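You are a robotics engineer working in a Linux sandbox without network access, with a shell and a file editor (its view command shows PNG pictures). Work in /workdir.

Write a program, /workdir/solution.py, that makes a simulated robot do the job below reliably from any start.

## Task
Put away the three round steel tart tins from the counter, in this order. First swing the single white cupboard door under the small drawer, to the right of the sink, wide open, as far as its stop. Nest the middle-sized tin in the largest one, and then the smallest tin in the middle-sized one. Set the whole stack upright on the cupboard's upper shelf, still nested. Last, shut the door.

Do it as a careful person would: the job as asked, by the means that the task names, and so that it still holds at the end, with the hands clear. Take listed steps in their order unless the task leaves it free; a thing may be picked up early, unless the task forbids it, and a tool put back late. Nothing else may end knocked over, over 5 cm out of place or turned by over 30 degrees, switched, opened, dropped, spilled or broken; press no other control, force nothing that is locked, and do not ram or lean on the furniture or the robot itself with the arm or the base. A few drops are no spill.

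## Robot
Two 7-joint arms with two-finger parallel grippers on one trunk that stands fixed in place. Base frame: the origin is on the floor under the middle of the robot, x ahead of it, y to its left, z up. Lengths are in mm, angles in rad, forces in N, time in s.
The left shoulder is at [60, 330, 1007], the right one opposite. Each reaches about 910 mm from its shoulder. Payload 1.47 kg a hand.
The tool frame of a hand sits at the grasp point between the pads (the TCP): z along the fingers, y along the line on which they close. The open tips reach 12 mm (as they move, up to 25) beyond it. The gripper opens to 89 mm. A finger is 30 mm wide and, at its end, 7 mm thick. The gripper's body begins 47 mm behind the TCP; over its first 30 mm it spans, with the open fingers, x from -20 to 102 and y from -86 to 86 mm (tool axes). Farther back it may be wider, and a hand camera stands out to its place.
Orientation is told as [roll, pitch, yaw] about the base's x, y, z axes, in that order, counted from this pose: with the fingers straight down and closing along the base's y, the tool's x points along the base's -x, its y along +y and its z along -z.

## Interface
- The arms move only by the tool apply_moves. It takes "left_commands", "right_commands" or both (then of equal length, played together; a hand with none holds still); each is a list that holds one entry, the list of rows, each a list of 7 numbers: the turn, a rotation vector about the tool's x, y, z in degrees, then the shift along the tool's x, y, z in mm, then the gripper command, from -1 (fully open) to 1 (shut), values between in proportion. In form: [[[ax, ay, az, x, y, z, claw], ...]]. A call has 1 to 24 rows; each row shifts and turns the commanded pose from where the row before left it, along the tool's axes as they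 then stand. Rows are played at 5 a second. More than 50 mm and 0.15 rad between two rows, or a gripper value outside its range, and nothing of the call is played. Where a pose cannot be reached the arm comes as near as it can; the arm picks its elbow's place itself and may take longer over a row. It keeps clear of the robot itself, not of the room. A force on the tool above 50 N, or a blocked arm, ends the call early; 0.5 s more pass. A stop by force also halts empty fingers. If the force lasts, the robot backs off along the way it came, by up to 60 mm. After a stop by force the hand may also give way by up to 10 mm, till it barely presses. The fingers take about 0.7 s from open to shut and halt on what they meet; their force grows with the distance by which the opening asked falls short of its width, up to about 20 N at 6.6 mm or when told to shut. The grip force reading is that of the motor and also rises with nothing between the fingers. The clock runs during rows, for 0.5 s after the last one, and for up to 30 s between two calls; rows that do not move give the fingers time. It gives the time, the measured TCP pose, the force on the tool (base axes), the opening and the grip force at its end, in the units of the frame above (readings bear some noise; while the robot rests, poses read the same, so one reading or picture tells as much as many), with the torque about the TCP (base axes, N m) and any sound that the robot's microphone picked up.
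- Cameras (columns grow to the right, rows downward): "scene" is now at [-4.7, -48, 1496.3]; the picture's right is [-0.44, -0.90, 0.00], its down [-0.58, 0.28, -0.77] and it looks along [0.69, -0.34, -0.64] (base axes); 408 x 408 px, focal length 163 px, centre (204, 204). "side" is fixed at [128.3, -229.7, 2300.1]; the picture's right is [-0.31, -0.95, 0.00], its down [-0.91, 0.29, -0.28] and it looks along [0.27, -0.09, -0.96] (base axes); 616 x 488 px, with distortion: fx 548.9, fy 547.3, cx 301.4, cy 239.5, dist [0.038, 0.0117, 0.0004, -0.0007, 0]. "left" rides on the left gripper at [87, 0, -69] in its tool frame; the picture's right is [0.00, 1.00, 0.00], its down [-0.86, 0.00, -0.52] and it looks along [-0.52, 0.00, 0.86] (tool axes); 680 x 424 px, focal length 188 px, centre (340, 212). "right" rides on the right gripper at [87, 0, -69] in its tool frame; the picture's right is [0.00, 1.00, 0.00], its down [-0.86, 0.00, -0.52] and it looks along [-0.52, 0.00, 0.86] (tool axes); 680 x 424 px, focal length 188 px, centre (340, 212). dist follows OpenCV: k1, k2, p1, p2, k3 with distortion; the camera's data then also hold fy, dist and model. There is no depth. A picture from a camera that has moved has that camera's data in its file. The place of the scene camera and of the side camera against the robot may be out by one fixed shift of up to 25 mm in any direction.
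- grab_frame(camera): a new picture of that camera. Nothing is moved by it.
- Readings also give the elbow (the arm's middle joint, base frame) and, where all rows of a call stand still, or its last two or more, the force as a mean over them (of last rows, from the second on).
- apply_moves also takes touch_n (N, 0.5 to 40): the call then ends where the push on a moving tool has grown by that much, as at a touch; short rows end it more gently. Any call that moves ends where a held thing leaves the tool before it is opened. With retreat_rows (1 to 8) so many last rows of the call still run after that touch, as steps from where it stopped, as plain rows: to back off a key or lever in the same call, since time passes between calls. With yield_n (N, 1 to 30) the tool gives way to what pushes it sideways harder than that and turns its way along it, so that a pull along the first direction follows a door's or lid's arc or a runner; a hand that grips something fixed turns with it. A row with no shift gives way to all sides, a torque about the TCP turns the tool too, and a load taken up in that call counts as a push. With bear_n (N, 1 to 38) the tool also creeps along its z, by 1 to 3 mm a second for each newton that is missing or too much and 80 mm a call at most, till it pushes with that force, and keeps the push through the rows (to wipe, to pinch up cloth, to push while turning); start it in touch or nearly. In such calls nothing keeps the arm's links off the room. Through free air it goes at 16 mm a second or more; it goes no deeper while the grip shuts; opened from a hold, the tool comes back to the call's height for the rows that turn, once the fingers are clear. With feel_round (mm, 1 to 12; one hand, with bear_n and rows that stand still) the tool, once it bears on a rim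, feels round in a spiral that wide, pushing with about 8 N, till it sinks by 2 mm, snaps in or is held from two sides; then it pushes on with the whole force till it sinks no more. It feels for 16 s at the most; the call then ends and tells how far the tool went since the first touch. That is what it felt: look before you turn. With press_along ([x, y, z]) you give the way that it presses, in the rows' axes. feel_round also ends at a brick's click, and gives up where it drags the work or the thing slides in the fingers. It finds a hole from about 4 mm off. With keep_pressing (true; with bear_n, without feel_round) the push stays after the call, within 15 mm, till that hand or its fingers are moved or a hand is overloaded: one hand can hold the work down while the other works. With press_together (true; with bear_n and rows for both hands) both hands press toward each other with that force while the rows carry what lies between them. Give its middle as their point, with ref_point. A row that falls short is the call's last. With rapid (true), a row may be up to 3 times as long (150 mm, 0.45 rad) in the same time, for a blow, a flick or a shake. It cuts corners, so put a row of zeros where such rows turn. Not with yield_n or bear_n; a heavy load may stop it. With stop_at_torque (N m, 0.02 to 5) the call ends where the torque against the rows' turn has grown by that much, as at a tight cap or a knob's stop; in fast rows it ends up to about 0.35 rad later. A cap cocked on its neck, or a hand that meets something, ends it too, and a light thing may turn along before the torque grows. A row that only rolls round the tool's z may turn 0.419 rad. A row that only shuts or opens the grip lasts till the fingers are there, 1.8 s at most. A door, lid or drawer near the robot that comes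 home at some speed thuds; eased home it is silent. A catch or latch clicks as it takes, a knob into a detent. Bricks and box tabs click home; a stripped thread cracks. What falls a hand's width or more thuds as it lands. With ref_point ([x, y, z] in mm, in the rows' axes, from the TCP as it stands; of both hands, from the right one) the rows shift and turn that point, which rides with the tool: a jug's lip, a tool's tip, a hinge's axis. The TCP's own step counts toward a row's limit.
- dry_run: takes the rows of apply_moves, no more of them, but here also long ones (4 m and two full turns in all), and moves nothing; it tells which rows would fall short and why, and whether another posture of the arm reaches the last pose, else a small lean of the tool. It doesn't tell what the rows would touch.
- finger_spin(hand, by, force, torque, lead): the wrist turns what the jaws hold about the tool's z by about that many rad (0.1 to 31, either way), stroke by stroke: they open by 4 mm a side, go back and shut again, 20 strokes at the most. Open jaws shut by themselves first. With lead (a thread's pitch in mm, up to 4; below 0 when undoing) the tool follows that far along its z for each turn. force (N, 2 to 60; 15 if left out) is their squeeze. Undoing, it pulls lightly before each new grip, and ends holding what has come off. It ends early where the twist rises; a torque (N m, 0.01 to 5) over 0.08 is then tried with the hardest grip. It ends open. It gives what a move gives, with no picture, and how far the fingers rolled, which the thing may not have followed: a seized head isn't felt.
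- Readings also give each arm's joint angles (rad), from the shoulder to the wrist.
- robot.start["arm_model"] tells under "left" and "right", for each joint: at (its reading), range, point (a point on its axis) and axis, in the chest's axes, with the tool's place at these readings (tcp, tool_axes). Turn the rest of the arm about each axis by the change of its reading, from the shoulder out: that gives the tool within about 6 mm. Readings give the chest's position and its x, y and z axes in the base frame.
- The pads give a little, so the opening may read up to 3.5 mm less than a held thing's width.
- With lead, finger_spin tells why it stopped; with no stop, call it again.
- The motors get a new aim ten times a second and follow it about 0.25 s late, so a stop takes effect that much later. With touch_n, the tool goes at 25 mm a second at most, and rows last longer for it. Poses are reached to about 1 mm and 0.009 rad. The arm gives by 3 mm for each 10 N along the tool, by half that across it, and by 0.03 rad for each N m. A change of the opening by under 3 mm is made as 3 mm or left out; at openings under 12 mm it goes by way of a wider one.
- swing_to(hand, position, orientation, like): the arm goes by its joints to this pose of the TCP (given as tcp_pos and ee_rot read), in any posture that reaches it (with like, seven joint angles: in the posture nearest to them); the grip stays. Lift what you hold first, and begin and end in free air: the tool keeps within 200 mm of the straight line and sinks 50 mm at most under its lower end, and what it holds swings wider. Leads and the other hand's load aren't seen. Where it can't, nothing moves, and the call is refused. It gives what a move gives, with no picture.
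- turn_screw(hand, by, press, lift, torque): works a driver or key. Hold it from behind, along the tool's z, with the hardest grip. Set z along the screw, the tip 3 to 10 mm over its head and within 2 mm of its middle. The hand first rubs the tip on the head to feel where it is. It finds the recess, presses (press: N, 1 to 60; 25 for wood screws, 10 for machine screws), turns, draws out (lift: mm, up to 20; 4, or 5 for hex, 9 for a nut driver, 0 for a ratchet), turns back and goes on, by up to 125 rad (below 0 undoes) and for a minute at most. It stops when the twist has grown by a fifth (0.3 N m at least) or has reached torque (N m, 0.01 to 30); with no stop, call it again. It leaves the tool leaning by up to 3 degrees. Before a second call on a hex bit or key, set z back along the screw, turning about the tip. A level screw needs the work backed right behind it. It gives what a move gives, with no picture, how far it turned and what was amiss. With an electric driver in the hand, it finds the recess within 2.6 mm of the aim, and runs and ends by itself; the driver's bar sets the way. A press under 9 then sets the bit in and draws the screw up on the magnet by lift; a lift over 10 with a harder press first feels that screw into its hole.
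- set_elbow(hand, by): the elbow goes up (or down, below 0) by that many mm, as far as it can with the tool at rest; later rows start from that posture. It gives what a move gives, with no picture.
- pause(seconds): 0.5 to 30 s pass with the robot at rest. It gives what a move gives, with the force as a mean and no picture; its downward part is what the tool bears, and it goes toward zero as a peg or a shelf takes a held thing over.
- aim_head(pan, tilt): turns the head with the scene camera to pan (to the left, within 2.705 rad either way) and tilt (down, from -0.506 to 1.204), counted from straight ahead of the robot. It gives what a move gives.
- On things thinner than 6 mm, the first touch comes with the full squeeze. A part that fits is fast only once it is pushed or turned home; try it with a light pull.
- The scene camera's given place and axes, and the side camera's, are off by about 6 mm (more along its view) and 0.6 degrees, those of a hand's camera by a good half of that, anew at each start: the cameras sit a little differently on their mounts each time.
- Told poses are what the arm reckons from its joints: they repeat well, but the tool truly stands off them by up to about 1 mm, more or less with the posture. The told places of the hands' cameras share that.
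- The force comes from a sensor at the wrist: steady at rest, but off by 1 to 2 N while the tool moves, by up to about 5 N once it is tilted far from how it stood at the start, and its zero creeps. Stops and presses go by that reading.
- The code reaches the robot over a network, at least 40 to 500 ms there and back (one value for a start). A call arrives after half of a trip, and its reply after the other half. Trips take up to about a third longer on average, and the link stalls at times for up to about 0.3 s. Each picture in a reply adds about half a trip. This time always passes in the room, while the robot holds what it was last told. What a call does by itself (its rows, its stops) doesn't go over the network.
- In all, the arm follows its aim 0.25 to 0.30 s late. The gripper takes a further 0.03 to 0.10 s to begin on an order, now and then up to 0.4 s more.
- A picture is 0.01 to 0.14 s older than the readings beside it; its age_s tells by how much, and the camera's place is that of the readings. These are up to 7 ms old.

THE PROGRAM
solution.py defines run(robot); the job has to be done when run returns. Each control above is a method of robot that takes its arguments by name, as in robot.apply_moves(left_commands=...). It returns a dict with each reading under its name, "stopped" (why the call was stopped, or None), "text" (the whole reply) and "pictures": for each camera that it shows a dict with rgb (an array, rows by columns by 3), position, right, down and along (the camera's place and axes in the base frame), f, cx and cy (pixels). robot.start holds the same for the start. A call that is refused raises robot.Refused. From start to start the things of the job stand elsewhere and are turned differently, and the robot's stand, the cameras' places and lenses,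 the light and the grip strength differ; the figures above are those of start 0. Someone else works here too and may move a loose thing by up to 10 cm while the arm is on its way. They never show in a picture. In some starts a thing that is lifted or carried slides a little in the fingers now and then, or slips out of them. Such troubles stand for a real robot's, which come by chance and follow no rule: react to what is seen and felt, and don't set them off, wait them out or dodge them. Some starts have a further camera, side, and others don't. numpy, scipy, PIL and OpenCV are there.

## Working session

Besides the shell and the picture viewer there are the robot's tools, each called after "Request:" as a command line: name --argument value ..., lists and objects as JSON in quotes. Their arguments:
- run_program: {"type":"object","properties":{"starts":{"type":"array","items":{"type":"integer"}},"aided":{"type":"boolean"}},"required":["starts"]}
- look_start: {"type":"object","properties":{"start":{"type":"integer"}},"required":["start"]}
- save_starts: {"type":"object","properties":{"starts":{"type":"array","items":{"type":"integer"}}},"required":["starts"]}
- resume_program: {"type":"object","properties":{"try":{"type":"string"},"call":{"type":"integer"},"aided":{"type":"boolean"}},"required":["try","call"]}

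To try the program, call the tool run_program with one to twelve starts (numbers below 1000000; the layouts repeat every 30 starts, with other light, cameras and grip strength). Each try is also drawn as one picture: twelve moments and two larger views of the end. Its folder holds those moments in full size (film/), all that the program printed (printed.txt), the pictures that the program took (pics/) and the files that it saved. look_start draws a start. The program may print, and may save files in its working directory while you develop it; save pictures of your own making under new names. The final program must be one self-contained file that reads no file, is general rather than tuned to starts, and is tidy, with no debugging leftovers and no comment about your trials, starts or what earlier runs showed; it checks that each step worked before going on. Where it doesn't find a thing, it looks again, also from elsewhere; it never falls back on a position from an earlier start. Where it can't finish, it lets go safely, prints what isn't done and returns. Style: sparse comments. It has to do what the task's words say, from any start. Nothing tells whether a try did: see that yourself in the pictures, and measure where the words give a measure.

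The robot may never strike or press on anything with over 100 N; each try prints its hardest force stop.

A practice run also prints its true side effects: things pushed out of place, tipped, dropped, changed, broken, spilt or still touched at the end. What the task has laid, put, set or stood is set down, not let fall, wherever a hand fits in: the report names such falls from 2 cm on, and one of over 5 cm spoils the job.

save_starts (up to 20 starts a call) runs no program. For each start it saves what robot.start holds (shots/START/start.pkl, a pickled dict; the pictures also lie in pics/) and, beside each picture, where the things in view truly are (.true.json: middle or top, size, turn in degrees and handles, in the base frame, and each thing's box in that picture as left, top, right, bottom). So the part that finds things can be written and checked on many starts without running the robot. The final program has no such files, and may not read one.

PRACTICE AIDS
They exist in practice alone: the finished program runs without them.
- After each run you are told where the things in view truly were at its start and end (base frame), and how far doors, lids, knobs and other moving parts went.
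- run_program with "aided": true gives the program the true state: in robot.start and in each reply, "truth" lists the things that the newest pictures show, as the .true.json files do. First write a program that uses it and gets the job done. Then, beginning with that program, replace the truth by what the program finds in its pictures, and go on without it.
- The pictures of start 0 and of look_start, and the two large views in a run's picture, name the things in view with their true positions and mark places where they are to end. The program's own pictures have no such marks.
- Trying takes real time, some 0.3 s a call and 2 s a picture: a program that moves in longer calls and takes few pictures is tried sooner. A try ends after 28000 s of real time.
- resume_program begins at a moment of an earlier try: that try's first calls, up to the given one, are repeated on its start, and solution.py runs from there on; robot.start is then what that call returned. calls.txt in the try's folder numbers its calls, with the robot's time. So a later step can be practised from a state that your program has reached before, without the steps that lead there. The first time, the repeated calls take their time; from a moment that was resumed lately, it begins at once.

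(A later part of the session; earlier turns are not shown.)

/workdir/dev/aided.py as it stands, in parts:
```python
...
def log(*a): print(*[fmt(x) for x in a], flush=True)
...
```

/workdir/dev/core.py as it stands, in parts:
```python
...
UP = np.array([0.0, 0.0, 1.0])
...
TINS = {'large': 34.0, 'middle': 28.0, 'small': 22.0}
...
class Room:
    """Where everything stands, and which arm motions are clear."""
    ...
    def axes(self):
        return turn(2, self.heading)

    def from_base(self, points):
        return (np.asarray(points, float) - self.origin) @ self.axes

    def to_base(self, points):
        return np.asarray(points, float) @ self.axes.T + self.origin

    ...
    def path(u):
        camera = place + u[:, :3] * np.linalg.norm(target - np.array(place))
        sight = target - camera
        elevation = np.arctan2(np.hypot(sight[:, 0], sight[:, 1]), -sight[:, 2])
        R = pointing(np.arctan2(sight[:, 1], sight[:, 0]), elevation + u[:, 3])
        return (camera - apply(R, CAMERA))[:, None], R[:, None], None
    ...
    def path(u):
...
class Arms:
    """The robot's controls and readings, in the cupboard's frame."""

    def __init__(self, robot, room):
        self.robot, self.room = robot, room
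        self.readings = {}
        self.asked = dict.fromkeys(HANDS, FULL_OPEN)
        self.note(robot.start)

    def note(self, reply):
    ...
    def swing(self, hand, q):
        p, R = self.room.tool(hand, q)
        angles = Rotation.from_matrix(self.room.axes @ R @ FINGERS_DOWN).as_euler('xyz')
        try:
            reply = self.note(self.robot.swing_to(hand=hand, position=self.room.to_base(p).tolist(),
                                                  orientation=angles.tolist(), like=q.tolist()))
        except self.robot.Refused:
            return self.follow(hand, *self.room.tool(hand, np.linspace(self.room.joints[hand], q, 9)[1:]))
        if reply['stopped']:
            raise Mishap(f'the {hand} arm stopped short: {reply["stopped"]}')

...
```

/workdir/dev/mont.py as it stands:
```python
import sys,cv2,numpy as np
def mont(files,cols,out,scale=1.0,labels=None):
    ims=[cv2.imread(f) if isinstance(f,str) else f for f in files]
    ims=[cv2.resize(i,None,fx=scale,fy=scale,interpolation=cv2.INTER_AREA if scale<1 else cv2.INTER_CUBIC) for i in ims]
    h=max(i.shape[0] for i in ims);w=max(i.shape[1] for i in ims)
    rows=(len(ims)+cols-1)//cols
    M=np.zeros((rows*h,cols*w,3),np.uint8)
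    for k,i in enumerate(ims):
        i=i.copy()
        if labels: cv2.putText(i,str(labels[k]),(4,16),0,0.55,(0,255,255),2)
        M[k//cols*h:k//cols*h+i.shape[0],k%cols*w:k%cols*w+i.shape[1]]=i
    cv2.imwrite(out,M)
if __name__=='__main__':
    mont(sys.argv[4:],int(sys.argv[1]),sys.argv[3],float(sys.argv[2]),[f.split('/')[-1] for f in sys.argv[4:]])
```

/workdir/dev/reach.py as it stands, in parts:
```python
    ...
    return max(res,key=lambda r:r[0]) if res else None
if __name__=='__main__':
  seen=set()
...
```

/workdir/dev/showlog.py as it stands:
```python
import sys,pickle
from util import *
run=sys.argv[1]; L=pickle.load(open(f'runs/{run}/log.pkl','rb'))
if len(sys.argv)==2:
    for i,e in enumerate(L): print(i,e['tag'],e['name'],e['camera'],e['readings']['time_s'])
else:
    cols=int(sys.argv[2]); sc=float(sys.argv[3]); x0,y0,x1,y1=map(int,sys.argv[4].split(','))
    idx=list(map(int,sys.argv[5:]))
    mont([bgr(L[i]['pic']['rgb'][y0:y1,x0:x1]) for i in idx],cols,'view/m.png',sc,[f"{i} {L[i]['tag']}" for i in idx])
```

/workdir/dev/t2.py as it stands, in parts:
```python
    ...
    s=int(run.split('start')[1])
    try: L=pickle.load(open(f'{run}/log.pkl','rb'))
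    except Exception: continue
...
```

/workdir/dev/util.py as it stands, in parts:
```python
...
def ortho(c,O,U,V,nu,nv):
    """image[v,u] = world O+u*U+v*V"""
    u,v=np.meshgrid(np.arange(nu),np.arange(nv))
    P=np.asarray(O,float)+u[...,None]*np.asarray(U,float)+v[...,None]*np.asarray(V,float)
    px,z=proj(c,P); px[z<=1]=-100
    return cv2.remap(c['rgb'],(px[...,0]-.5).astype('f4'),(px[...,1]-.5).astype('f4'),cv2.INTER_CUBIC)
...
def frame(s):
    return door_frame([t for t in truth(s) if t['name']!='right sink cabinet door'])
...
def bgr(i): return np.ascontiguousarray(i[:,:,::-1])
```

Request:
run_program --starts '[27,7,1,0,11,22]' --aided true

```text
start 27: the program ran to its end; ended at 275 s after 125 calls; force stops 0; side effects: none; picture: runs/019_start27/film.png
truly, at the start (base frame, mm): pan cabinet door middle [436.0, -558.0, 413.0], turned to 0.0 degrees (shut 0.0, open 105.0); tart mold middle [318.0, -745.0, 926.0], turned 48.0 degrees; tart mold middle [643.0, -579.0, 926.0], turned -31.0 degrees; tart mold middle [564.0, -701.0, 926.0], turned 176.0 degrees
truly, at the end (base frame, mm): pan cabinet door middle [436.0, -558.0, 413.0], turned to 0.0 degrees (shut 0.0, open 105.0); tart mold middle [424.0, -667.0, 435.0], turned -14.0 degrees; tart mold middle [425.0, -667.0, 431.0], turned -103.0 degrees; tart mold middle [425.0, -667.0, 439.0], turned 121.0 degrees
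truly, parts that move: pan cabinet door turns from 0 (shut) to 105 (open) degrees: 0 at the start, 0 to 102 on the way, 0 at the end; cutlery drawer slides from 0 (shut) to 359 (open) mm: 0 at the start, 0 to 0 on the way, 0 at the end; right sink cabinet door turns from 0 (shut) to 105 (open) degrees: 0 at the start, 0 to 0 on the way, 0 at the end; hand soap pump slides from 0 (shut) to 14 (open) mm: -0 at the start, -0 to -0 on the way, -0 at the end
plan look there right cost 0.1 slack 90 [0.15, 0.02, 0.05, 0.3]
plan look there right cost 0.0 slack 90 [0.14, 0.03, 0.02, 0.3]
survey {'middle': [195.0, 76.0, 915.0], 'large': [29.0, 401.0, 915.0], 'small': [151.0, 322.0, 915.0]} []
plan reach the knob right cost 1.7 slack 3 [0.88, -0.2, 1.0]
knob 31.6 [0.5, -2.3, 1.6] [-0.3, -0.85, -0.93]
pull None [1.2, -2.4, 1.2] 31.6
pull None [0.6, -1.6, 0.6] 31.3
pull None [-0.6, 0.3, -3.1] 31.3
plan push the door right cost 0.7 slack 28 [309.0, 610.5, 0.7, -0.5, -3.3, 0.4, 0.0, -0.7]
shoved [-0.3, -0.4, 0.2] posture error [-0.19, 0.02, 0.03, -0.13, -0.05, 0.07, 0.07]
home True 102.05 [-0.6, -0.7, 0.2]
home True 102.09 [-0.4, -0.3, 0.0]
door [102.0]
plan take the middle tin right cost 0.2 slack 30 [0.5, 0.58, -0.01]
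width 54.0 [0.5, 0.7, 0.2]
true tilt [0]
true tilt [0]
in hand [0.06, 0.06, 0.6] [-0.0, 0.0, -0.0]
entered -0.2 52.4
stack {'middle': [22.0, 412.0, 919.0], 'large': [22.0, 412.0, 915.0]} ['middle']
plan take the small tin right cost 0.0 slack 34 [0.5, 0.42, 0.15]
width 42.1 [0.6, 0.5, 0.3]
true tilt [0]
true tilt [0]
in hand [-0.02, 0.37, -0.37] [0.0, -0.0, 0.0]
entered -0.8 42.1
stack {'middle': [13.0, 421.0, 919.0], 'large': [13.0, 421.0, 915.0], 'small': [13.0, 420.0, 923.0]} ['middle', 'small']
plan reach the shelf right cost 0.2 slack 30 [0.8, 0.0, 116.6, 182.7, 69.5, -10.7, 33.2]
plan take the large tin right cost 0.8 slack 30 [-0.41]
width 67.5 [0.8, 0.5, 0.0]
true tilt [0]
true tilt [1]
in hand [-0.41, 0.0, 0.5] [0.0, 0.0, 0.0]
true tilt [0]
in hand [0.74, -0.62, 1.23] [0.0, -0.0, 0.0]
set True [0.79, 0.69, -0.3] [0.4, 0.2, 0.3] posture error [-0.0, -0.0, 0.0, 0.0, 0.0, -0.0, -0.01]
shelf {'middle': [117.0, 182.0, 424.0], 'large': [117.0, 183.0, 420.0], 'small': [117.0, 183.0, 428.0]}
plan reach the door's edge right cost 1.8 slack 5 [374.0, 548.5, -0.8, -1.3, 0.3, 0.6, 0.2, 0.1]
shoved [-0.3, -0.6, -0.2] posture error [0.02, -0.01, -0.03, 0.01, 0.03, -0.01, -0.01]
door [64.5]
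plan push the door right cost 2.2 slack 9 [275.5, 650.0, 0.6, -0.7, 2.0, 0.8, -0.3, 0.2]
shoved [-0.1, -0.5, -0.1] posture error [0.05, -0.03, -0.01, 0.07, -0.02, -0.03, 0.04]
home True 0.1 [-0.8, 0.0, -0.3]
home True 0.17 [-1.4, -0.8, 0.3]
door [0.0]
The tins stand nested on the upper shelf and the door is shut.

start 7: the program ran to its end; ended at 227 s after 130 calls; force stops 0; side effects: none; picture: runs/019_start7/film.png
truly, at the start (base frame, mm): pan cabinet door middle [617.0, 103.0, 413.0], turned to 0.0 degrees (shut 0.0, open 105.0); tart mold middle [767.0, 6.0, 926.0], turned -6.0 degrees; tart mold middle [696.0, 335.0, 926.0], turned -16.0 degrees; tart mold middle [482.0, 253.0, 926.0], turned -174.0 degrees
truly, at the end (base frame, mm): pan cabinet door middle [617.0, 103.0, 413.0], turned to 0.0 degrees (shut 0.0, open 105.0); tart mold middle [641.0, 216.0, 435.0], turned -52.0 degrees; tart mold middle [642.0, 216.0, 431.0], turned -55.0 degrees; tart mold middle [640.0, 216.0, 439.0], turned 156.0 degrees; pan cabinet upper shelf top [822.0, 313.0, 420.0], turned -45.0 degrees; scrubber dish middle [212.0, 1061.0, 943.0], turned -45.0 degrees; faucet spout middle [517.0, 800.0, 1140.0], turned to 0.0 degrees (shut -70.0, open 70.0); drying mat middle [54.0, 1066.0, 919.0], turned -45.0 degrees; hot tap middle [484.0, 930.0, 986.0], turned to 0.0 degrees (shut 0.0, open 80.0); soap pump middle [402.0, 990.0, 1132.0], slid to -0.0 (shut 0.0, open 14.0); soap dispenser middle [415.0, 1002.0, 1009.0], turned -45.0 degrees
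truly, parts that move: pan cabinet door turns from 0 (shut) to 105 (open) degrees: 0 at the start, 0 to 105 on the way, 0 at the end; faucet spout turns from -70 (shut) to 70 (open) degrees: 0 at the start, 0 to 0 on the way, 0 at the end; hand soap pump slides from 0 (shut) to 14 (open) mm: -0 at the start, -0 to -0 on the way, -0 at the end; cold tap turns from 0 (shut) to 80 (open) degrees: 0 at the start, 0 to 0 on the way, 0 at the end; hot tap turns from 0 (shut) to 80 (open) degrees: 0 at the start, 0 to 0 on the way, 0 at the end; soap pump slides from 0 (shut) to 14 (open) mm: -0 at the start, -0 to -0 on the way, -0 at the end; cutlery drawer slides from 0 (shut) to 359 (open) mm: 0 at the start, 0 to 0 on the way, 0 at the end; right sink cabinet door turns from 0 (shut) to 105 (open) degrees: 0 at the start, 0 to 0 on the way, 0 at the end
plan look there right cost 0.1 slack 90 [-0.08, -0.15, 0.05, 0.3]
plan look there right cost 0.0 slack 90 [-0.06, -0.14, 0.02, 0.3]
survey {'middle': [46.7, 19.8, 915.0], 'large': [229.1, 302.6, 915.0], 'small': [19.8, 396.0, 915.0]} []
plan reach the knob right cost 1.5 slack 6 [0.88, 0.69, 0.99]
knob 31.6 [0.49, 2.62, 2.6] [-0.89, 0.8, 0.96]
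pull None [1.41, 2.55, 2.6] 31.6
pull None [0.78, 2.47, 3.0] 31.6
pull None [6.4, -2.6, -2.1] 31.6
plan push the door right cost 0.3 slack 30 [346.0, 586.7, 1.2, -0.2, 0.8, 0.0, 0.2, -0.5]
shoved [-0.07, -0.07, 0.3] posture error [-0.02, -0.06, 0.07, 0.01, 0.14, 0.04, -0.11]
home True 104.93 [-0.14, 0.99, 1.0]
home True 104.91 [-0.07, 1.06, 0.7]
door [105.0]
plan take the middle tin left cost 0.3 slack 30 [0.54, -0.77, -0.15]
width 55.6 [0.71, -0.42, 0.4]
true tilt [0]
true tilt [0]
in hand [0.09, 0.44, 0.74] [-0.0, 0.0, -0.0]
entered -0.4 55.6
stack {'middle': [227.0, 287.8, 919.0], 'large': [227.7, 288.5, 915.0]} ['middle']
plan take the small tin left cost 0.1 slack 30 [0.49, -1.24, 0.12]
width 42.8 [0.64, -0.35, -0.2]
true tilt [0]
true tilt [0]
in hand [-0.49, -0.27, -0.35] [0.0, 0.0, 0.0]
entered -0.1 42.8
stack {'middle': [222.0, 275.8, 919.0], 'large': [222.7, 276.5, 915.0], 'small': [222.7, 276.5, 923.0]} ['middle', 'small']
plan reach the shelf left cost 0.9 slack 21 [1.0, -0.0, 106.5, 256.0, 78.0, -32.3, 9.6]
plan take the large tin left cost 1.3 slack 14 [1.34]
width 67.2 [-1.06, -0.21, 1.0]
true tilt [0]
true tilt [1]
in hand [0.48, -0.07, 0.37] [0.0, -0.0, 0.0]
true tilt [0]
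in hand [-0.53, 0.67, -0.21] [-0.0, -0.0, -0.0]
set True [-0.55, 0.79, -0.09] [-0.57, -0.57, 1.7] posture error [0.02, 0.01, -0.02, 0.01, 0.03, -0.02, -0.01]
shelf {'middle': [106.1, 257.4, 424.0], 'large': [106.8, 256.7, 420.0], 'small': [105.4, 258.1, 428.0]}
plan push the door right cost 1.3 slack 19 [282.7, 650.0, 0.5, -0.1, -3.1, 0.5, 0.7, 0.3]
shoved [0.35, 0.07, 0.2] posture error [-0.07, -0.02, 0.04, 0.06, -0.12, 0.04, -0.01]
home True -0.05 [-0.35, -0.21, 0.3]
home True -0.11 [-0.57, -0.14, 0.8]
door [0.0]
The tins stand nested on the upper shelf and the door is shut.

start 1: the program ran to its end; ended at 219 s after 126 calls; force stops 0; side effects: none; picture: runs/019_start1/film.png
truly, at the start (base frame, mm): pan cabinet door middle [508.0, -464.0, 413.0], turned to 0.0 degrees (shut 0.0, open 105.0); tart mold middle [498.0, -446.0, 926.0], turned 99.0 degrees; tart mold middle [686.0, -472.0, 926.0], turned -105.0 degrees; tart mold middle [711.0, -346.0, 926.0], turned 3.0 degrees
truly, at the end (base frame, mm): pan cabinet door middle [508.0, -464.0, 413.0], turned to 0.0 degrees (shut 0.0, open 105.0); tart mold middle [617.0, -503.0, 435.0], turned 115.0 degrees; tart mold middle [616.0, -503.0, 431.0], turned -95.0 degrees; tart mold middle [619.0, -504.0, 439.0], turned 13.0 degrees; dishwasher start button middle [484.0, 493.0, 785.0], slid to -0.0 (shut 0.0, open 3.0)
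truly, parts that move: pan cabinet door turns from 0 (shut) to 105 (open) degrees: 0 at the start, 0 to 105 on the way, 0 at the end; dishwasher start button slides from 0 (shut) to 3 (open) mm: -0 at the start, -0 to -0 on the way, -0 at the end; cutlery drawer slides from 0 (shut) to 359 (open) mm: 0 at the start, 0 to 0 on the way, 0 at the end; right sink cabinet door turns from 0 (shut) to 105 (open) degrees: 0 at the start, 0 to 0 on the way, 0 at the end; hand soap pump slides from 0 (shut) to 14 (open) mm: -0 at the start, -0 to -0 on the way, -0 at the end; cold tap turns from 0 (shut) to 80 (open) degrees: 0 at the start, 0 to 0 on the way, 0 at the end
plan look there right cost 0.1 slack 66 [0.15, 0.15, 0.05, 0.3]
plan look there right cost 0.0 slack 65 [0.15, 0.15, -0.01, 0.3]
survey {'middle': [-2.0, 212.0, 915.0], 'large': [186.0, 186.0, 915.0], 'small': [211.0, 312.0, 915.0]} []
plan reach the knob right cost 4.8 slack 0 [0.86, 1.02, 0.72]
knob 31.7 [0.3, 0.0, -1.0] [-0.7, -0.4, 0.49]
pull None [1.9, -1.9, -1.2] 31.7
pull None [1.3, -2.9, -2.5] 31.7
pull None [1.3, -0.7, -9.9] 31.7
plan push the door right cost 1.4 slack 16 [302.7, 677.7, 0.2, 0.1, 1.2, 0.6, 0.3, 0.2]
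shoved [-0.4, 0.7, 0.7] posture error [0.04, -0.02, 0.02, 0.04, 0.14, 0.01, -0.04]
home True 105.08 [-0.6, 0.9, 0.5]
home True 105.09 [-1.6, 2.1, 1.0]
door [105.0]
plan take the middle tin right cost 0.2 slack 30 [0.49, 0.58, -0.0]
width 51.7 [-0.2, 0.0, -0.5]
true tilt [0]
true tilt [0]
in hand [-0.03, -0.48, 0.43] [0.0, -0.0, 0.0]
entered -0.7 51.7
stack {'middle': [196.0, 193.0, 919.0], 'large': [196.0, 193.0, 915.0]} ['middle']
plan take the small tin right cost 0.0 slack 35 [0.52, 0.78, 0.05]
width 44.0 [-0.2, -0.3, -0.4]
true tilt [0]
true tilt [1]
in hand [0.45, -0.39, 0.5] [0.0, 0.0, 0.0]
entered -0.6 44.0
stack {'middle': [203.0, 201.0, 919.0], 'large': [203.0, 200.0, 915.0], 'small': [204.0, 201.0, 923.0]} ['middle', 'small']
plan reach the shelf right cost 0.2 slack 30 [0.8, -0.0, 116.7, 153.8, 43.0, 48.5, 33.4]
plan take the large tin right cost 0.8 slack 30 [-0.17]
width 67.5 [-0.1, -0.5, -0.5]
true tilt [0]
true tilt [1]
in hand [0.44, -0.19, -0.25] [0.0, 0.0, 0.0]
true tilt [0]
in hand [-0.01, 0.23, 0.39] [0.0, -0.0, -0.0]
set True [0.37, 0.68, 0.11] [-0.2, -0.4, -0.2] posture error [0.0, -0.0, -0.0, 0.0, 0.0, -0.0, 0.01]
shelf {'middle': [117.0, 155.0, 424.0], 'large': [116.0, 155.0, 420.0], 'small': [119.0, 154.0, 428.0]}
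plan push the door right cost 1.0 slack 26 [267.4, 641.4, 0.7, -0.2, 3.0, 0.2, 1.0, -0.2]
shoved [0.1, -0.2, -0.9] posture error [0.02, -0.02, -0.06, 0.01, -0.12, 0.03, 0.05]
home True -0.0 [-0.6, -0.1, -0.8]
home True 0.05 [-0.6, 0.0, -1.0]
door [0.0]
The tins stand nested on the upper shelf and the door is shut.

start 0: the program ran to its end; ended at 250 s after 128 calls; force stops 0; side effects: none; picture: runs/019_start0/film.png
truly, at the start (base frame, mm): pan cabinet door middle [558.0, -414.0, 413.0], turned to 0.0 degrees (shut 0.0, open 105.0); tart mold middle [802.0, -577.0, 926.0], turned -162.0 degrees; tart mold middle [721.0, -256.0, 926.0], turned 44.0 degrees; tart mold middle [599.0, -354.0, 926.0], turned -112.0 degrees
truly, at the end (base frame, mm): pan cabinet door middle [558.0, -414.0, 413.0], turned to 0.0 degrees (shut 0.0, open 105.0); tart mold middle [667.0, -419.0, 435.0], turned -166.0 degrees; tart mold middle [666.0, -419.0, 431.0], turned 45.0 degrees; tart mold middle [667.0, -421.0, 439.0], turned -110.0 degrees
truly, parts that move: pan cabinet door turns from 0 (shut) to 105 (open) degrees: 0 at the start, 0 to 105 on the way, 0 at the end; dishwasher start button slides from 0 (shut) to 3 (open) mm: -0 at the start, -0 to -0 on the way, -0 at the end; dishwasher quick wash button slides from 0 (shut) to 3 (open) mm: -0 at the start, -0 to -0 on the way, -0 at the end; cutlery drawer slides from 0 (shut) to 359 (open) mm: 0 at the start, 0 to 0 on the way, 0 at the end; right sink cabinet door turns from 0 (shut) to 105 (open) degrees: 0 at the start, 0 to 0 on the way, 0 at the end; hand soap pump slides from 0 (shut) to 14 (open) mm: -0 at the start, -0 to -0 on the way, -0 at the end; cold tap turns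 from 0 (shut) to 80 (open) degrees: 0 at the start, 0 to 0 on the way, 0 at the end; faucet spout turns from -70 (shut) to 70 (open) degrees: 0 at the start, 0 to 0 on the way, 0 at the end
plan look there right cost 0.1 slack 60 [0.1, 0.15, 0.05, 0.3]
plan look there right cost 0.0 slack 60 [0.1, 0.15, 0.05, 0.3]
survey {'middle': [252.0, 31.0, 915.0], 'large': [171.0, 352.0, 915.0], 'small': [49.0, 254.0, 915.0]} []
plan reach the knob right cost 2.1 slack 4 [0.87, 0.86, 0.71]
knob 31.6 [-0.9, 2.9, 1.1] [-0.08, 0.87, 0.66]
pull None [1.4, 2.4, 0.5] 31.6
pull None [-0.5, 1.4, 1.0] 31.6
pull None [4.0, -3.5, -3.0] 31.6
plan push the door right cost 1.1 slack 14 [326.4, 664.7, 0.2, 0.0, -3.3, 0.3, 0.4, 0.4]
shoved [0.0, -0.1, -0.1] posture error [0.04, -0.06, 0.01, 0.02, -0.05, 0.1, 0.12]
home True 104.98 [0.6, 1.0, 0.4]
home True 104.97 [0.2, 0.7, -0.2]
door [105.0]
plan take the middle tin right cost 0.2 slack 30 [0.54, -0.69, -0.09]
width 54.5 [0.2, 0.4, -0.1]
true tilt [0]
true tilt [1]
in hand [-0.28, -0.54, -0.4] [-0.0, -0.0, -0.0]
entered 2.7 51.9
stack {'middle': [181.0, 340.0, 919.0], 'large': [181.0, 340.0, 915.0]} ['middle']
plan take the small tin right cost 0.1 slack 35 [0.48, -1.39, 0.06]
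width 42.9 [0.0, 0.2, -0.2]
true tilt [0]
true tilt [1]
in hand [0.13, -0.24, -0.15] [0.0, -0.0, 0.0]
entered 0.1 42.9
stack {'middle': [183.0, 329.0, 919.0], 'large': [183.0, 329.0, 915.0], 'small': [184.0, 328.0, 923.0]} ['middle', 'small']
plan reach the shelf right cost 0.2 slack 29 [0.8, -0.0, 115.1, 189.9, 30.6, 4.4, 13.5]
plan take the large tin right cost 0.8 slack 30 [-0.04]
width 67.9 [-0.1, 0.2, 0.3]
true tilt [0]
true tilt [1]
in hand [0.19, 0.37, -0.27] [0.0, -0.0, 0.0]
true tilt [0]
in hand [-0.61, -0.46, -0.7] [0.0, 0.0, 0.0]
set True [0.57, -0.59, -0.41] [-0.2, 0.6, 0.8] posture error [-0.02, 0.0, 0.03, -0.01, 0.0, 0.0, -0.04]
shelf {'middle': [117.0, 189.0, 424.0], 'large': [116.0, 189.0, 420.0], 'small': [117.0, 187.0, 428.0]}
plan push the door right cost 1.5 slack 20 [204.8, 633.9, 0.5, -0.1, -3.2, 0.4, 0.9, -0.2]
shoved [-0.4, 0.5, 0.4] posture error [-0.01, 0.0, -0.04, 0.0, -0.11, 0.03, -0.0]
home True -0.26 [-0.4, 0.3, 1.1]
home True -0.16 [-0.1, 0.5, 0.7]
door [0.0]
The tins stand nested on the upper shelf and the door is shut.

start 11: the program ran to its end; ended at 227 s after 136 calls; force stops 0; side effects: none; picture: runs/019_start11/film.png
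truly, at the start (base frame, mm): pan cabinet door middle [617.0, 244.0, 413.0], turned to 0.0 degrees (shut 0.0, open 105.0); tart mold middle [749.0, 330.0, 926.0], turned 71.0 degrees; tart mold middle [628.0, 433.0, 926.0], turned -74.0 degrees; tart mold middle [578.0, 345.0, 926.0], turned 45.0 degrees
truly, at the end (base frame, mm): pan cabinet door middle [617.0, 244.0, 413.0], turned to -0.0 degrees (shut 0.0, open 105.0); tart mold middle [653.0, 357.0, 435.0], turned 110.0 degrees; tart mold middle [653.0, 358.0, 431.0], turned -32.0 degrees; tart mold middle [651.0, 357.0, 439.0], turned 78.0 degrees; pan cabinet upper shelf top [822.0, 455.0, 420.0], turned -45.0 degrees
truly, parts that move: pan cabinet door turns from 0 (shut) to 105 (open) degrees: 0 at the start, 0 to 105 on the way, -0 at the end; cutlery drawer slides from 0 (shut) to 359 (open) mm: 0 at the start, 0 to 0 on the way, 0 at the end; right sink cabinet door turns from 0 (shut) to 105 (open) degrees: 0 at the start, 0 to 0 on the way, 0 at the end; faucet spout turns from -70 (shut) to 70 (open) degrees: 0 at the start, 0 to 0 on the way, 0 at the end; cold tap turns from 0 (shut) to 80 (open) degrees: 0 at the start, 0 to 0 on the way, 0 at the end; hand soap pump slides from 0 (shut) to 14 (open) mm: -0 at the start, -0 to -0 on the way, -0 at the end; hot tap turns from 0 (shut) to 80 (open) degrees: 0 at the start, 0 to 0 on the way, 0 at the end
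, 915.0], 'large': [149.9, 319.6, 915.0], 'small': [52.3, 292.7, 915.0]} []
plan reach the knob right cost 1.6 slack 5 [0.88, 0.68, 0.99]
knob 31.5 [1.91, -1.06, 1.2] [0.46, 0.63, -0.17]
pull None [2.9, 0.49, 1.4] 31.5
pull None [2.55, -1.27, 1.5] 31.5
pull None [4.1, 1.4, 1.3] 31.5
plan push the door right cost 0.6 slack 27 [316.6, 678.0, 0.4, -0.0, 2.5, 0.5, 0.3, -0.1]
shoved [-1.06, -1.77, -0.9] posture error [0.03, 0.02, 0.03, -0.03, 0.11, 0.07, -0.01]
home True 105.03 [-0.99, -1.13, -0.1]
home True 105.05 [-0.92, -1.06, -0.4]
door [105.0]
plan take the middle tin left cost 0.2 slack 30 [0.51, -0.69, -0.15]
width 51.7 [-0.14, -0.42, 0.2]
true tilt [0]
true tilt [1]
in hand [-0.4, -0.42, -0.93] [-0.0, 0.0, -0.0]
entered -0.3 51.7
stack {'middle': [147.8, 306.2, 919.0], 'large': [148.5, 306.9, 915.0]} ['middle']
plan take the small tin left cost 0.0 slack 35 [0.49, -1.31, -0.02]
width 40.7 [-0.35, -0.21, 0.5]
true tilt [1]
true tilt [1]
in hand [-0.44, 0.25, -1.13] [-0.0, 0.0, -0.0]
entered -0.1 40.7
stack {'middle': [140.7, 296.3, 919.0], 'large': [140.7, 296.3, 915.0], 'small': [139.3, 294.9, 923.0]} ['middle', 'small']
plan reach the shelf left cost 0.3 slack 28 [0.8, -0.3, 115.0, 223.8, 76.4, -30.1, 25.8]
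plan take the large tin left cost 1.1 slack 30 [0.12]
Trying again: the left arm would not take the planned posture.
plan look there left cost 0.0 slack 90 [0.15, 0.15, -0.02, 0.52]
plan look there left cost 0.0 slack 58 [0.05, 0.08, 0.05, 0.38]
stack {'middle': [140.7, 296.3, 919.0], 'large': [140.7, 296.3, 915.0], 'small': [139.3, 294.9, 923.0]} ['middle', 'small']
survey {'large': [140.7, 296.3, 915.0]} ['middle', 'small']
plan reach the shelf left cost 0.3 slack 28 [0.8, -0.2, 115.7, 248.8, 65.2, 11.1, 29.1]
plan take the large tin left cost 0.9 slack 30 [0.1]
width 65.9 [-0.35, -0.35, 2.4]
true tilt [0]
true tilt [1]
in hand [-0.03, 0.83, -0.17] [-0.0, -0.0, -0.0]
true tilt [2]
in hand [-1.64, -0.71, -0.21] [0.0, -0.0, 0.0]
set True [-0.75, -0.01, 1.41] [0.0, -0.14, 0.4] posture error [0.05, 0.0, -0.07, 0.0, 0.09, 0.04, -0.01]
shelf {'middle': [113.8, 248.2, 424.0], 'large': [114.6, 248.9, 420.0], 'small': [112.4, 249.6, 428.0]}
plan push the door right cost 1.6 slack 19 [237.5, 598.3, 0.6, -0.5, -3.3, 1.2, -0.7, -0.1]
shoved [2.47, -0.21, 1.8] posture error [-0.04, -0.05, -0.06, 0.1, -0.06, 0.04, 0.05]
home True 0.41 [2.69, -0.57, 1.7]
home True 0.34 [2.69, -0.14, 1.9]
door [-0.0]
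The tins stand nested on the upper shelf and the door is shut.

start 22: the program ran to its end; ended at 216 s after 123 calls; force stops 0; side effects: none; picture: runs/019_start22/film.png
truly, at the start (base frame, mm): pan cabinet door middle [608.0, -164.0, 413.0], turned to 0.0 degrees (shut 0.0, open 105.0); tart mold middle [666.0, -51.0, 926.0], turned -21.0 degrees; tart mold middle [710.0, -216.0, 926.0], turned -131.0 degrees; tart mold middle [719.0, 34.0, 926.0], turned -157.0 degrees
truly, at the end (base frame, mm): pan cabinet door middle [608.0, -164.0, 413.0], turned to -0.0 degrees (shut 0.0, open 105.0); tart mold middle [716.0, -209.0, 435.0], turned -14.0 degrees; tart mold middle [715.0, -208.0, 431.0], turned -138.0 degrees; tart mold middle [717.0, -209.0, 439.0], turned -155.0 degrees
truly, parts that move: pan cabinet door turns from 0 (shut) to 105 (open) degrees: 0 at the start, 0 to 105 on the way, -0 at the end; dishwasher start button slides from 0 (shut) to 3 (open) mm: -0 at the start, -0 to -0 on the way, -0 at the end; cutlery drawer slides from 0 (shut) to 359 (open) mm: 0 at the start, 0 to 0 on the way, 0 at the end; right sink cabinet door turns from 0 (shut) to 105 (open) degrees: 0 at the start, 0 to 0 on the way, 0 at the end; faucet spout turns from -70 (shut) to 70 (open) degrees: 0 at the start, 0 to 0 on the way, 0 at the end
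plan look there right cost 0.1 slack 65 [0.04, -0.15, 0.05, 0.3]
plan look there right cost 0.0 slack 70 [0.05, -0.14, 0.02, 0.3]
survey {'middle': [66.0, 307.0, 915.0], 'large': [110.0, 142.0, 915.0], 'small': [119.0, 392.0, 915.0]} []
plan reach the knob right cost 2.3 slack 4 [1.0, 1.31, 1.0]
knob 31.4 [0.6, 0.2, 0.1] [0.16, -0.94, 0.09]
pull None [0.8, 1.1, 0.1] 31.4
pull None [1.1, 0.4, -0.4] 31.4
pull None [2.0, 1.6, -4.1] 31.4
plan push the door right cost 0.6 slack 27 [314.1, 677.0, 0.5, -0.1, 2.8, 0.2, 0.5, 0.3]
shoved [-0.4, 1.5, -1.5] posture error [-0.08, -0.02, 0.13, -0.04, 0.11, 0.09, 0.0]
home True 104.85 [-1.1, 2.0, -1.1]
home True 104.84 [-1.8, 2.5, -1.3]
door [105.0]
plan take the middle tin right cost 0.1 slack 30 [0.52, 0.78, 0.24]
shifted 0 73.25
width 52.2 [0.2, -0.3, 0.3]
true tilt [0]
true tilt [1]
in hand [-0.54, -0.45, 0.16] [-0.0, 0.0, -0.0]
entered 0.0 52.2
stack {'middle': [117.0, 154.0, 919.0], 'large': [117.0, 154.0, 915.0]} ['middle']
plan take the small tin right cost 0.1 slack 34 [0.52, 1.09, 0.17]
width 43.7 [0.5, -0.2, 0.2]
true tilt [0]
true tilt [0]
in hand [-1.05, 0.72, -1.19] [-0.0, 0.0, -0.0]
entered -0.2 43.7
stack {'middle': [121.0, 168.0, 919.0], 'large': [120.0, 168.0, 915.0], 'small': [121.0, 168.0, 923.0]} ['middle', 'small']
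plan reach the shelf right cost 0.2 slack 29 [0.8, 0.1, 115.2, 149.2, 53.8, -0.2, 25.1]
plan take the large tin right cost 0.7 slack 30 [0.24]
width 67.3 [-0.3, -0.3, 0.6]
true tilt [0]
true tilt [0]
in hand [0.46, -0.68, 0.44] [0.0, -0.0, 0.0]
true tilt [0]
in hand [-0.08, 0.94, 0.75] [-0.0, 0.0, -0.0]
set True [0.57, 0.52, -0.49] [-0.3, -1.0, 1.3] posture error [0.0, 0.0, -0.0, 0.0, 0.0, -0.0, -0.0]
shelf {'middle': [116.0, 149.0, 424.0], 'large': [115.0, 150.0, 420.0], 'small': [117.0, 149.0, 428.0]}
plan push the door right cost 0.7 slack 31 [292.9, 641.8, 1.1, 0.6, -3.0, -0.1, 0.6, -0.0]
shoved [0.4, 0.0, 0.0] posture error [0.04, -0.09, -0.07, 0.05, -0.05, 0.02, 0.1]
home True 0.23 [-0.3, -0.2, 0.3]
home True 0.27 [0.3, 0.0, 0.4]
door [-0.0]
The tins stand nested on the upper shelf and the door is shut.
```

```bash
cd /workdir; ./py dev/showlog.py 019_start0 | tr '\n' ';' ; ./py dev/showlog.py 019_start0 2 1 0,0,680,424 0 2 5 9 11 22
```

```text
0 view None right 13.0;1 view None right 14.8;2 knob None right 33.0;3 knob None right 35.0;4 door None right 81.6;5 look None right 95.3;6 look None right 97.0;7 look None right 99.7;8 gripped None right 102.3;9 sight None right 110.1;10 entry None right 112.7;11 stack None right 121.2;12 look None right 130.4;13 look None right 132.2;14 look None right 134.7;15 gripped None right 137.3;16 sight None right 141.8;17 entry None right 144.6;18 stack None right 153.1;19 look None right 162.8;20 look None right 164.4;21 look None right 167.0;22 gripped None right 169.5;23 lifted None right 171.5;24 arrived None right 193.6;25 shelf None right 204.1;26 door None right 243.1;
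```

View /workdir/view/m.png

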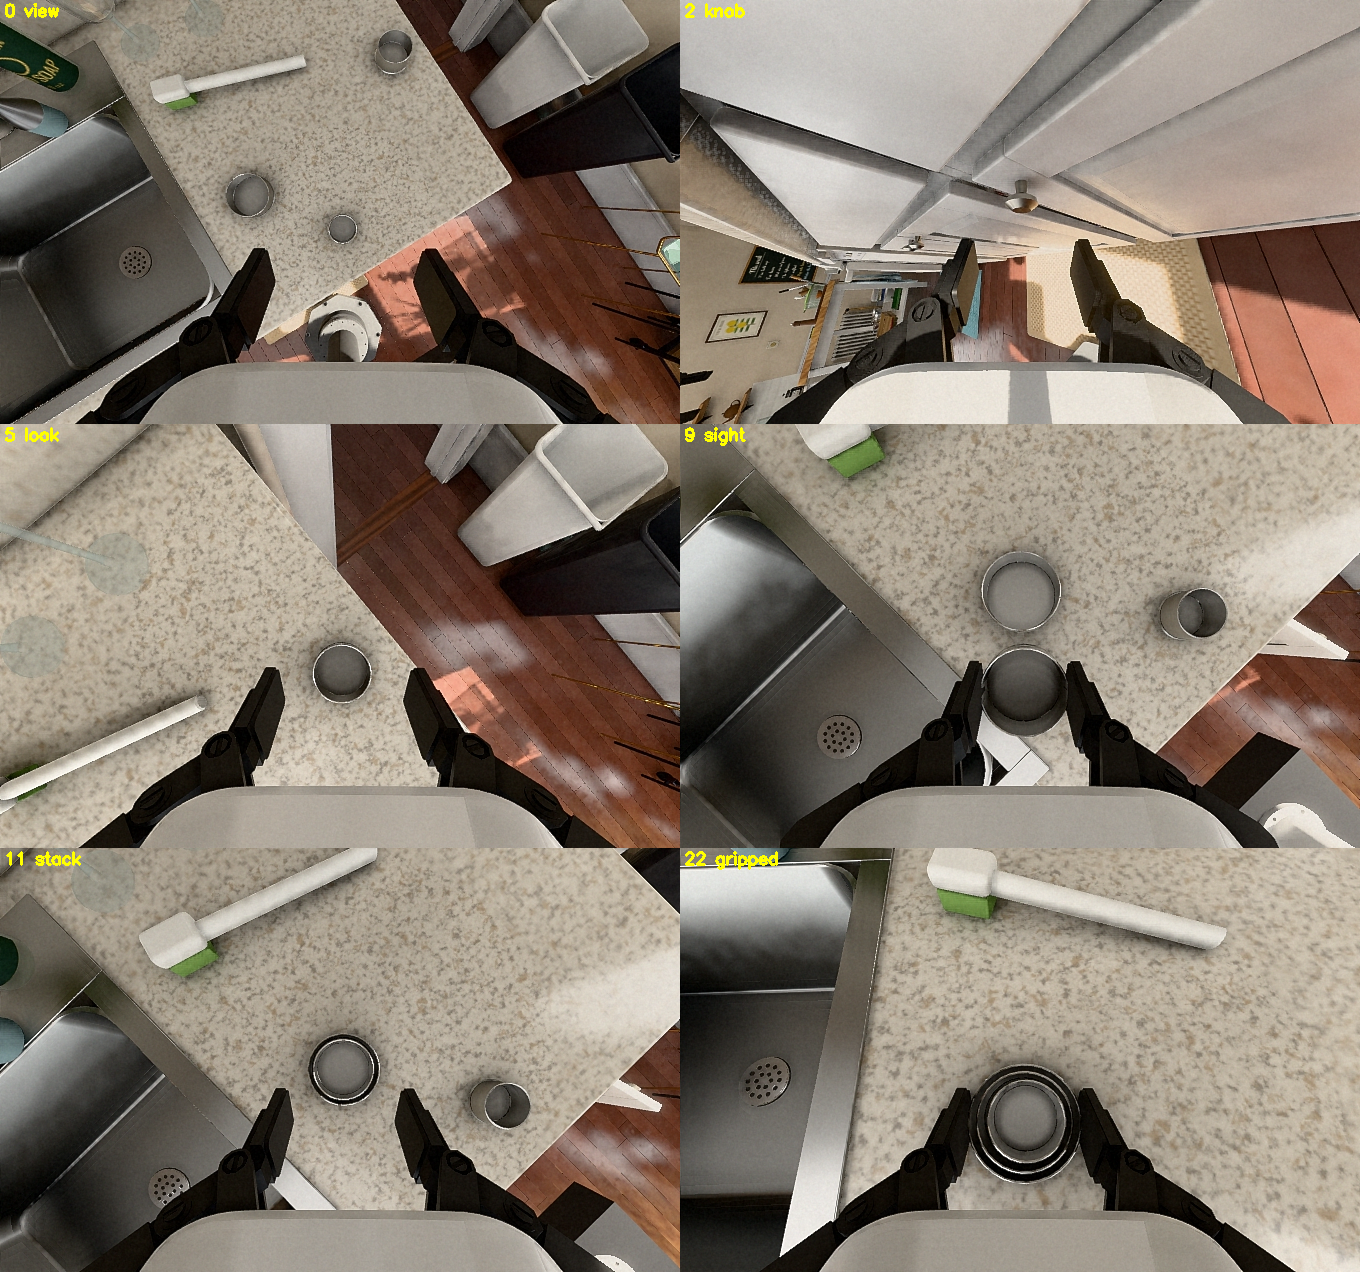

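```bash
cd /workdir && export OMP_NUM_THREADS=1 && cat > dev/data.py <<'E'
"""all logged pictures with truth in K"""
import glob,pickle,os
from util import *
import core
from core import Room,TINS,UP
def entries(pattern='runs/0*'):
    out=[]
    for run in sorted(glob.glob(pattern)):
        f=run+'/log.pkl'
        if not os.path.exists(f): continue
        try: L=pickle.load(open(f,'rb'))
        except Exception: continue
        for i,e in enumerate(L):
            if not isinstance(e,dict) or 'origin' not in e or not e.get('truth'): continue
            r=Room(); r.origin,r.heading=frame(int(run.split('start')[1])%30); r.door=e.get('door',0)
            e['room']=r; e['id']=f"{run[5:].replace('_start','s')}#{i}"; e['tins']={}; e['tilts']={}
            for t in e['truth']:
                if t['name']=='tart mold':
                    n=min(TINS,key=lambda n:abs(2*TINS[n]-t['size'][0]))
                    e['tins'][n]=r.from_base(t['centre'])-11*UP; e['tilts'][n]=t.get('tilt',0)
            c=e['pic']
            for k in ('position','right','down','along'): c[k]=np.array(c[k],float)
            out.append(e)
    return out
def rect(e,centre,half,res=0.5):
    r=e['room']; n=int(2*half/res)
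    return ortho(e['pic'],r.to_base(centre+[half,half,0]),r.axes@[0,-res,0],r.axes@[-res,0,0],n,n)
if __name__=='__main__':
    E=entries(); import collections
    print(len(E),collections.Counter(e['tag'] for e in E)); print(sorted({e['id'].split('#')[0] for e in E}))
    print(E[-1]['pic'].keys(), E[-1]['readings'].keys())
    for e in E:
        if max(e['tilts'].values(),default=0)>2: print(e['id'],e['tag'],e['tilts'],end=' | ')
E
./py dev/data.py; cat > dev/v2.py <<'E'
from data import *
E=entries(); ims=[];lab=[]
runs=sorted({e['id'].split('#')[0] for e in E if e['id'][:3]>='017'})
for run in runs[::1]:
    es=[e for e in E if e['id'].startswith(run+'#')]
    pick=[[e for e in es if e['tag']=='view'][0],[e for e in es if e['tag']=='sight'][0]]+[e for e in es if e['tag']=='stack'][:2]+[e for e in es if e['tag']=='shelf'][:1] if len(es)>20 else []
    if len(pick)<5: continue
    for e in pick:
        ims.append(bgr(rect(e,e['tins']['large']+22*UP,48,0.75))); lab.append('')
mont(ims,10,'view/m.png',1)
E
./py dev/v2.py
```

```text
794 Counter({'look': 179, 'x': 127, 'held': 60, 'over': 59, 'view': 58, 'gripped': 58, 'knob': 38, 'door': 37, 'sight': 32, 'entry': 32, 'stack': 32, 'lifted': 21, 'arrived': 21, 'tin': 15, 'shelf': 15, 'parked': 10})
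['008s6', '009s6', '010s0', '011s0', '012s0', '013s0', '014s0', '015s4', '016s14', '016s4', '017s17', '017s19', '017s2', '017s27', '018s1', '018s13', '018s18', '018s24', '018s27', '018s3', '018s7', '018s8', '019s0', '019s1', '019s11', '019s22', '019s27', '019s7']
dict_keys(['position', 'right', 'down', 'along', 'f', 'cx', 'cy', 'age_s', 'rgb']) dict_keys(['stopped', 'time_s', 'left_tcp_pos', 'left_ee_rot', 'left_ft_force', 'left_moment', 'left_opening', 'left_gripper_force', 'left_joint angles', 'left_elbow', 'right_tcp_pos', 'right_ee_rot', 'right_ft_force', 'right_moment', 'right_opening', 'right_gripper_force', 'right_joint angles', 'right_elbow', 'chest position', 'chest axes', 'head pan, tilt', 'arm_model', 'left_mean force', 'right_mean force', "right joints allow a turn about the tool's z of", 'stopped in row 11 (right hand)', 'stopped in row 3 (right hand)', "left joints allow a turn about the tool's z of", 'stopped in row 9 (left hand)', 'heard'])
009s6#12 held {'middle': 6, 'large': 0, 'small': 0} | 009s6#13 tin {'middle': 14, 'large': 0, 'small': 0} | 009s6#14 over {'middle': 14, 'large': 0, 'small': 0} | 009s6#15 over {'middle': 14, 'large': 0, 'small': 0} | 009s6#16 over {'middle': 14, 'large': 0, 'small': 0} | 009s6#17 held {'middle': 14, 'large': 0, 'small': 0} | 009s6#18 tin {'middle': 14, 'large': 0, 'small': 0} | 013s0#6 x {'middle': 11, 'large': 0, 'small': 0} | 013s0#7 x {'middle': 11, 'large': 0, 'small': 0} | 013s0#8 x {'middle': 11, 'large': 0, 'small': 0} | 013s0#9 x {'middle': 11, 'large': 0, 'small': 0} | 013s0#10 x {'middle': 11, 'large': 0, 'small': 0} | 013s0#11 x {'middle': 11, 'large': 0, 'small': 0} | 013s0#12 x {'middle': 11, 'large': 0, 'small': 0} | 013s0#13 x {'middle': 11, 'large': 0, 'small': 0} | 013s0#14 x {'middle': 11, 'large': 0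, 'small': 0} | 013s0#15 x {'middle': 11, 'large': 0, 'small': 0} | 013s0#16 x {'middle': 11, 'large': 0, 'small': 0} | 013s0#17 x {'middle': 11, 'large': 0, 'small': 0} | 013s0#18 x {'middle': 11, 'large': 0, 'small': 0} | 013s0#19 x {'middle': 11, 'large': 0, 'small': 0} | 013s0#20 x {'middle': 11, 'large': 0, 'small': 0} | 013s0#21 x {'middle': 11, 'large': 0, 'small': 0} | 013s0#22 x {'middle': 11, 'large': 0, 'small': 0} | 013s0#23 x {'middle': 11, 'large': 0, 'small': 0} | 013s0#24 x {'middle': 11, 'large': 0, 'small': 0} | 013s0#25 x {'middle': 11, 'large': 0, 'small': 0} | 015s4#8 x {'middle': 3, 'large': 0, 'small': 0} | 015s4#14 x {'middle': 3, 'large': 0, 'small': 0} | 015s4#15 held {'middle': 3, 'large': 0, 'small': 0} | 015s4#16 x {'middle': 3, 'large': 0, 'small': 0} | 015s4#17 held {'middle': 3, 'large': 0, 'small': 0} | 015s4#18 x {'middle': 5, 'large': 0, 'small': 0} | 016s14#14 x {'middle': 4, 'large': 0, 'small': 0} | 016s14#16 x {'middle': 3, 'large': 0, 'small': 0} | 016s14#17 held {'middle': 3, 'large': 0, 'small': 0} | 016s14#18 x {'middle': 6, 'large': 0, 'small': 0} | 016s14#19 held {'middle': 4, 'large': 0, 'small': 0} | 016s14#20 x {'middle': 3, 'large': 0, 'small': 0} | 016s14#21 held {'middle': 5, 'large': 0, 'small': 0} | 016s14#22 x {'middle': 5, 'large': 0, 'small': 0} | 016s14#23 held {'middle': 7, 'large': 0, 'small': 0} | 016s14#24 x {'middle': 9, 'large': 0, 'small': 0} | 016s14#34 x {'middle': 0, 'large': 0, 'small': 3} | 016s14#35 held {'middle': 0, 'large': 0, 'small': 4} | 016s14#36 x {'middle': 0, 'large': 0, 'small': 6} | 016s14#37 held {'middle': 0, 'large': 0, 'small': 6} | 016s14#38 x {'middle': 0, 'large': 0, 'small': 7} | 016s14#39 held {'middle': 0, 'large': 0, 'small': 6} | 016s14#40 x {'middle': 0, 'large': 0, 'small': 4}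 | 016s14#41 held {'middle': 0, 'large': 0, 'small': 6} | 016s14#42 x {'middle': 1, 'large': 0, 'small': 7} | 016s14#43 held {'middle': 0, 'large': 0, 'small': 6} | 016s14#44 x {'middle': 0, 'large': 0, 'small': 7} | 016s14#45 held {'middle': 0, 'large': 0, 'small': 6} | 016s14#46 x {'middle': 1, 'large': 0, 'small': 8} | 016s14#47 held {'middle': 0, 'large': 0, 'small': 6} | 016s14#48 x {'middle': 1, 'large': 0, 'small': 7} | 016s14#49 tin {'middle': 0, 'large': 0, 'small': 30} | 016s4#26 x {'middle': 4, 'large': 0, 'small': 0} | 016s4#30 x {'middle': 3, 'large': 0, 'small': 0} | 016s4#35 over {'middle': 0, 'large': 0, 'small': 5} | 016s4#36 over {'middle': 0, 'large': 0, 'small': 5} | 016s4#37 over {'middle': 0, 'large': 0, 'small': 5} | 016s4#38 over {'middle': 0, 'large': 0, 'small': 5} | 016s4#39 held {'middle': 0, 'large': 0, 'small': 5} | 016s4#40 x {'middle': 0, 'large': 0, 'small': 5} | 016s4#41 held {'middle': 0, 'large': 0, 'small': 6} | 016s4#42 x {'middle': 1, 'large': 0, 'small': 8} | 016s4#43 held {'middle': 0, 'large': 0, 'small': 17} | 016s4#44 x {'middle': 1, 'large': 0, 'small': 19} | 016s4#45 held {'middle': 0, 'large': 0, 'small': 19} | 016s4#46 x {'middle': 0, 'large': 0, 'small': 22} | 016s4#47 held {'middle': 0, 'large': 0, 'small': 25} | 016s4#48 x {'middle': 1, 'large': 0, 'small': 29} | 016s4#49 held {'middle': 0, 'large': 0, 'small': 27} | 016s4#50 x {'middle': 1, 'large': 0, 'small': 28} | 016s4#51 held {'middle': 0, 'large': 0, 'small': 27} | 016s4#52 x {'middle': 1, 'large': 0, 'small': 27} | 016s4#53 held {'middle': 0, 'large': 0, 'small': 26} | 016s4#54 x {'middle': 0, 'large': 0, 'small': 24} | 016s4#55 held {'middle': 0, 'large': 0, 'small': 26} | 016s4#56 x {'middle': 0, 'large': 0, 'small': 26} | 016s4#57 held {'middle': 0, 'large': 0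, 'small': 28} | 016s4#58 x {'middle': 0, 'large': 0, 'small': 27} | 017s17#10 entry {'middle': 17, 'large': 0, 'small': 0} | 017s17#17 entry {'middle': 0, 'large': 0, 'small': 22} | 017s19#10 entry {'middle': 17, 'large': 0, 'small': 0} | 017s19#17 entry {'middle': 0, 'large': 0, 'small': 22} | 017s2#10 entry {'middle': 17, 'large': 0, 'small': 0} | 017s2#17 entry {'middle': 0, 'large': 0, 'small': 22} | 017s2#24 arrived {'middle': 8, 'large': 8, 'small': 8} | 018s13#15 entry {'middle': 16, 'large': 0, 'small': 0} | 018s13#23 entry {'middle': 0, 'large': 0, 'small': 22} | 018s13#30 arrived {'middle': 4, 'large': 4, 'small': 4} | 018s18#10 entry {'middle': 17, 'large': 0, 'small': 0} | 018s18#17 entry {'middle': 0, 'large': 0, 'small': 22} | 018s24#23 entry {'middle': 17, 'large': 0, 'small': 0} | 018s24#30 entry {'middle': 0, 'large': 0, 'small': 24} | 018s27#10 entry {'middle': 17, 'large': 0, 'small': 0} | 018s27#17 entry {'middle': 0, 'large': 0, 'small': 22} | 018s3#10 entry {'middle': 19, 'large': 0, 'small': 0} | 018s3#17 entry {'middle': 0, 'large': 0, 'small': 21} | 018s3#24 arrived {'middle': 4, 'large': 4, 'small': 4} | 018s7#10 entry {'middle': 17, 'large': 0, 'small': 0} | 018s7#17 entry {'middle': 0, 'large': 0, 'small': 22} | 018s8#15 entry {'middle': 17, 'large': 0, 'small': 0} | 018s8#21 sight {'middle': 0, 'large': 0, 'small': 4} | 018s8#22 entry {'middle': 0, 'large': 0, 'small': 18} | 019s0#10 entry {'middle': 18, 'large': 0, 'small': 0} | 019s0#17 entry {'middle': 0, 'large': 0, 'small': 22} | 019s1#10 entry {'middle': 17, 'large': 0, 'small': 0} | 019s1#17 entry {'middle': 0, 'large': 0, 'small': 22} | 019s11#10 entry {'middle': 17, 'large': 0, 'small': 0} | 019s11#17 entry {'middle': 0, 'large': 0, 'small': 22} | 019s22#11 entry {'middle': 17, 'large':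 0, 'small': 0} | 019s22#18 entry {'middle': 0, 'large': 0, 'small': 22} | 019s27#10 entry {'middle': 17, 'large': 0, 'small': 0} | 019s27#17 entry {'middle': 0, 'large': 0, 'small': 22} | 019s7#10 entry {'middle': 17, 'large': 0, 'small': 0} | 019s7#17 entry {'middle': 0, 'large': 0, 'small': 22} | 
```

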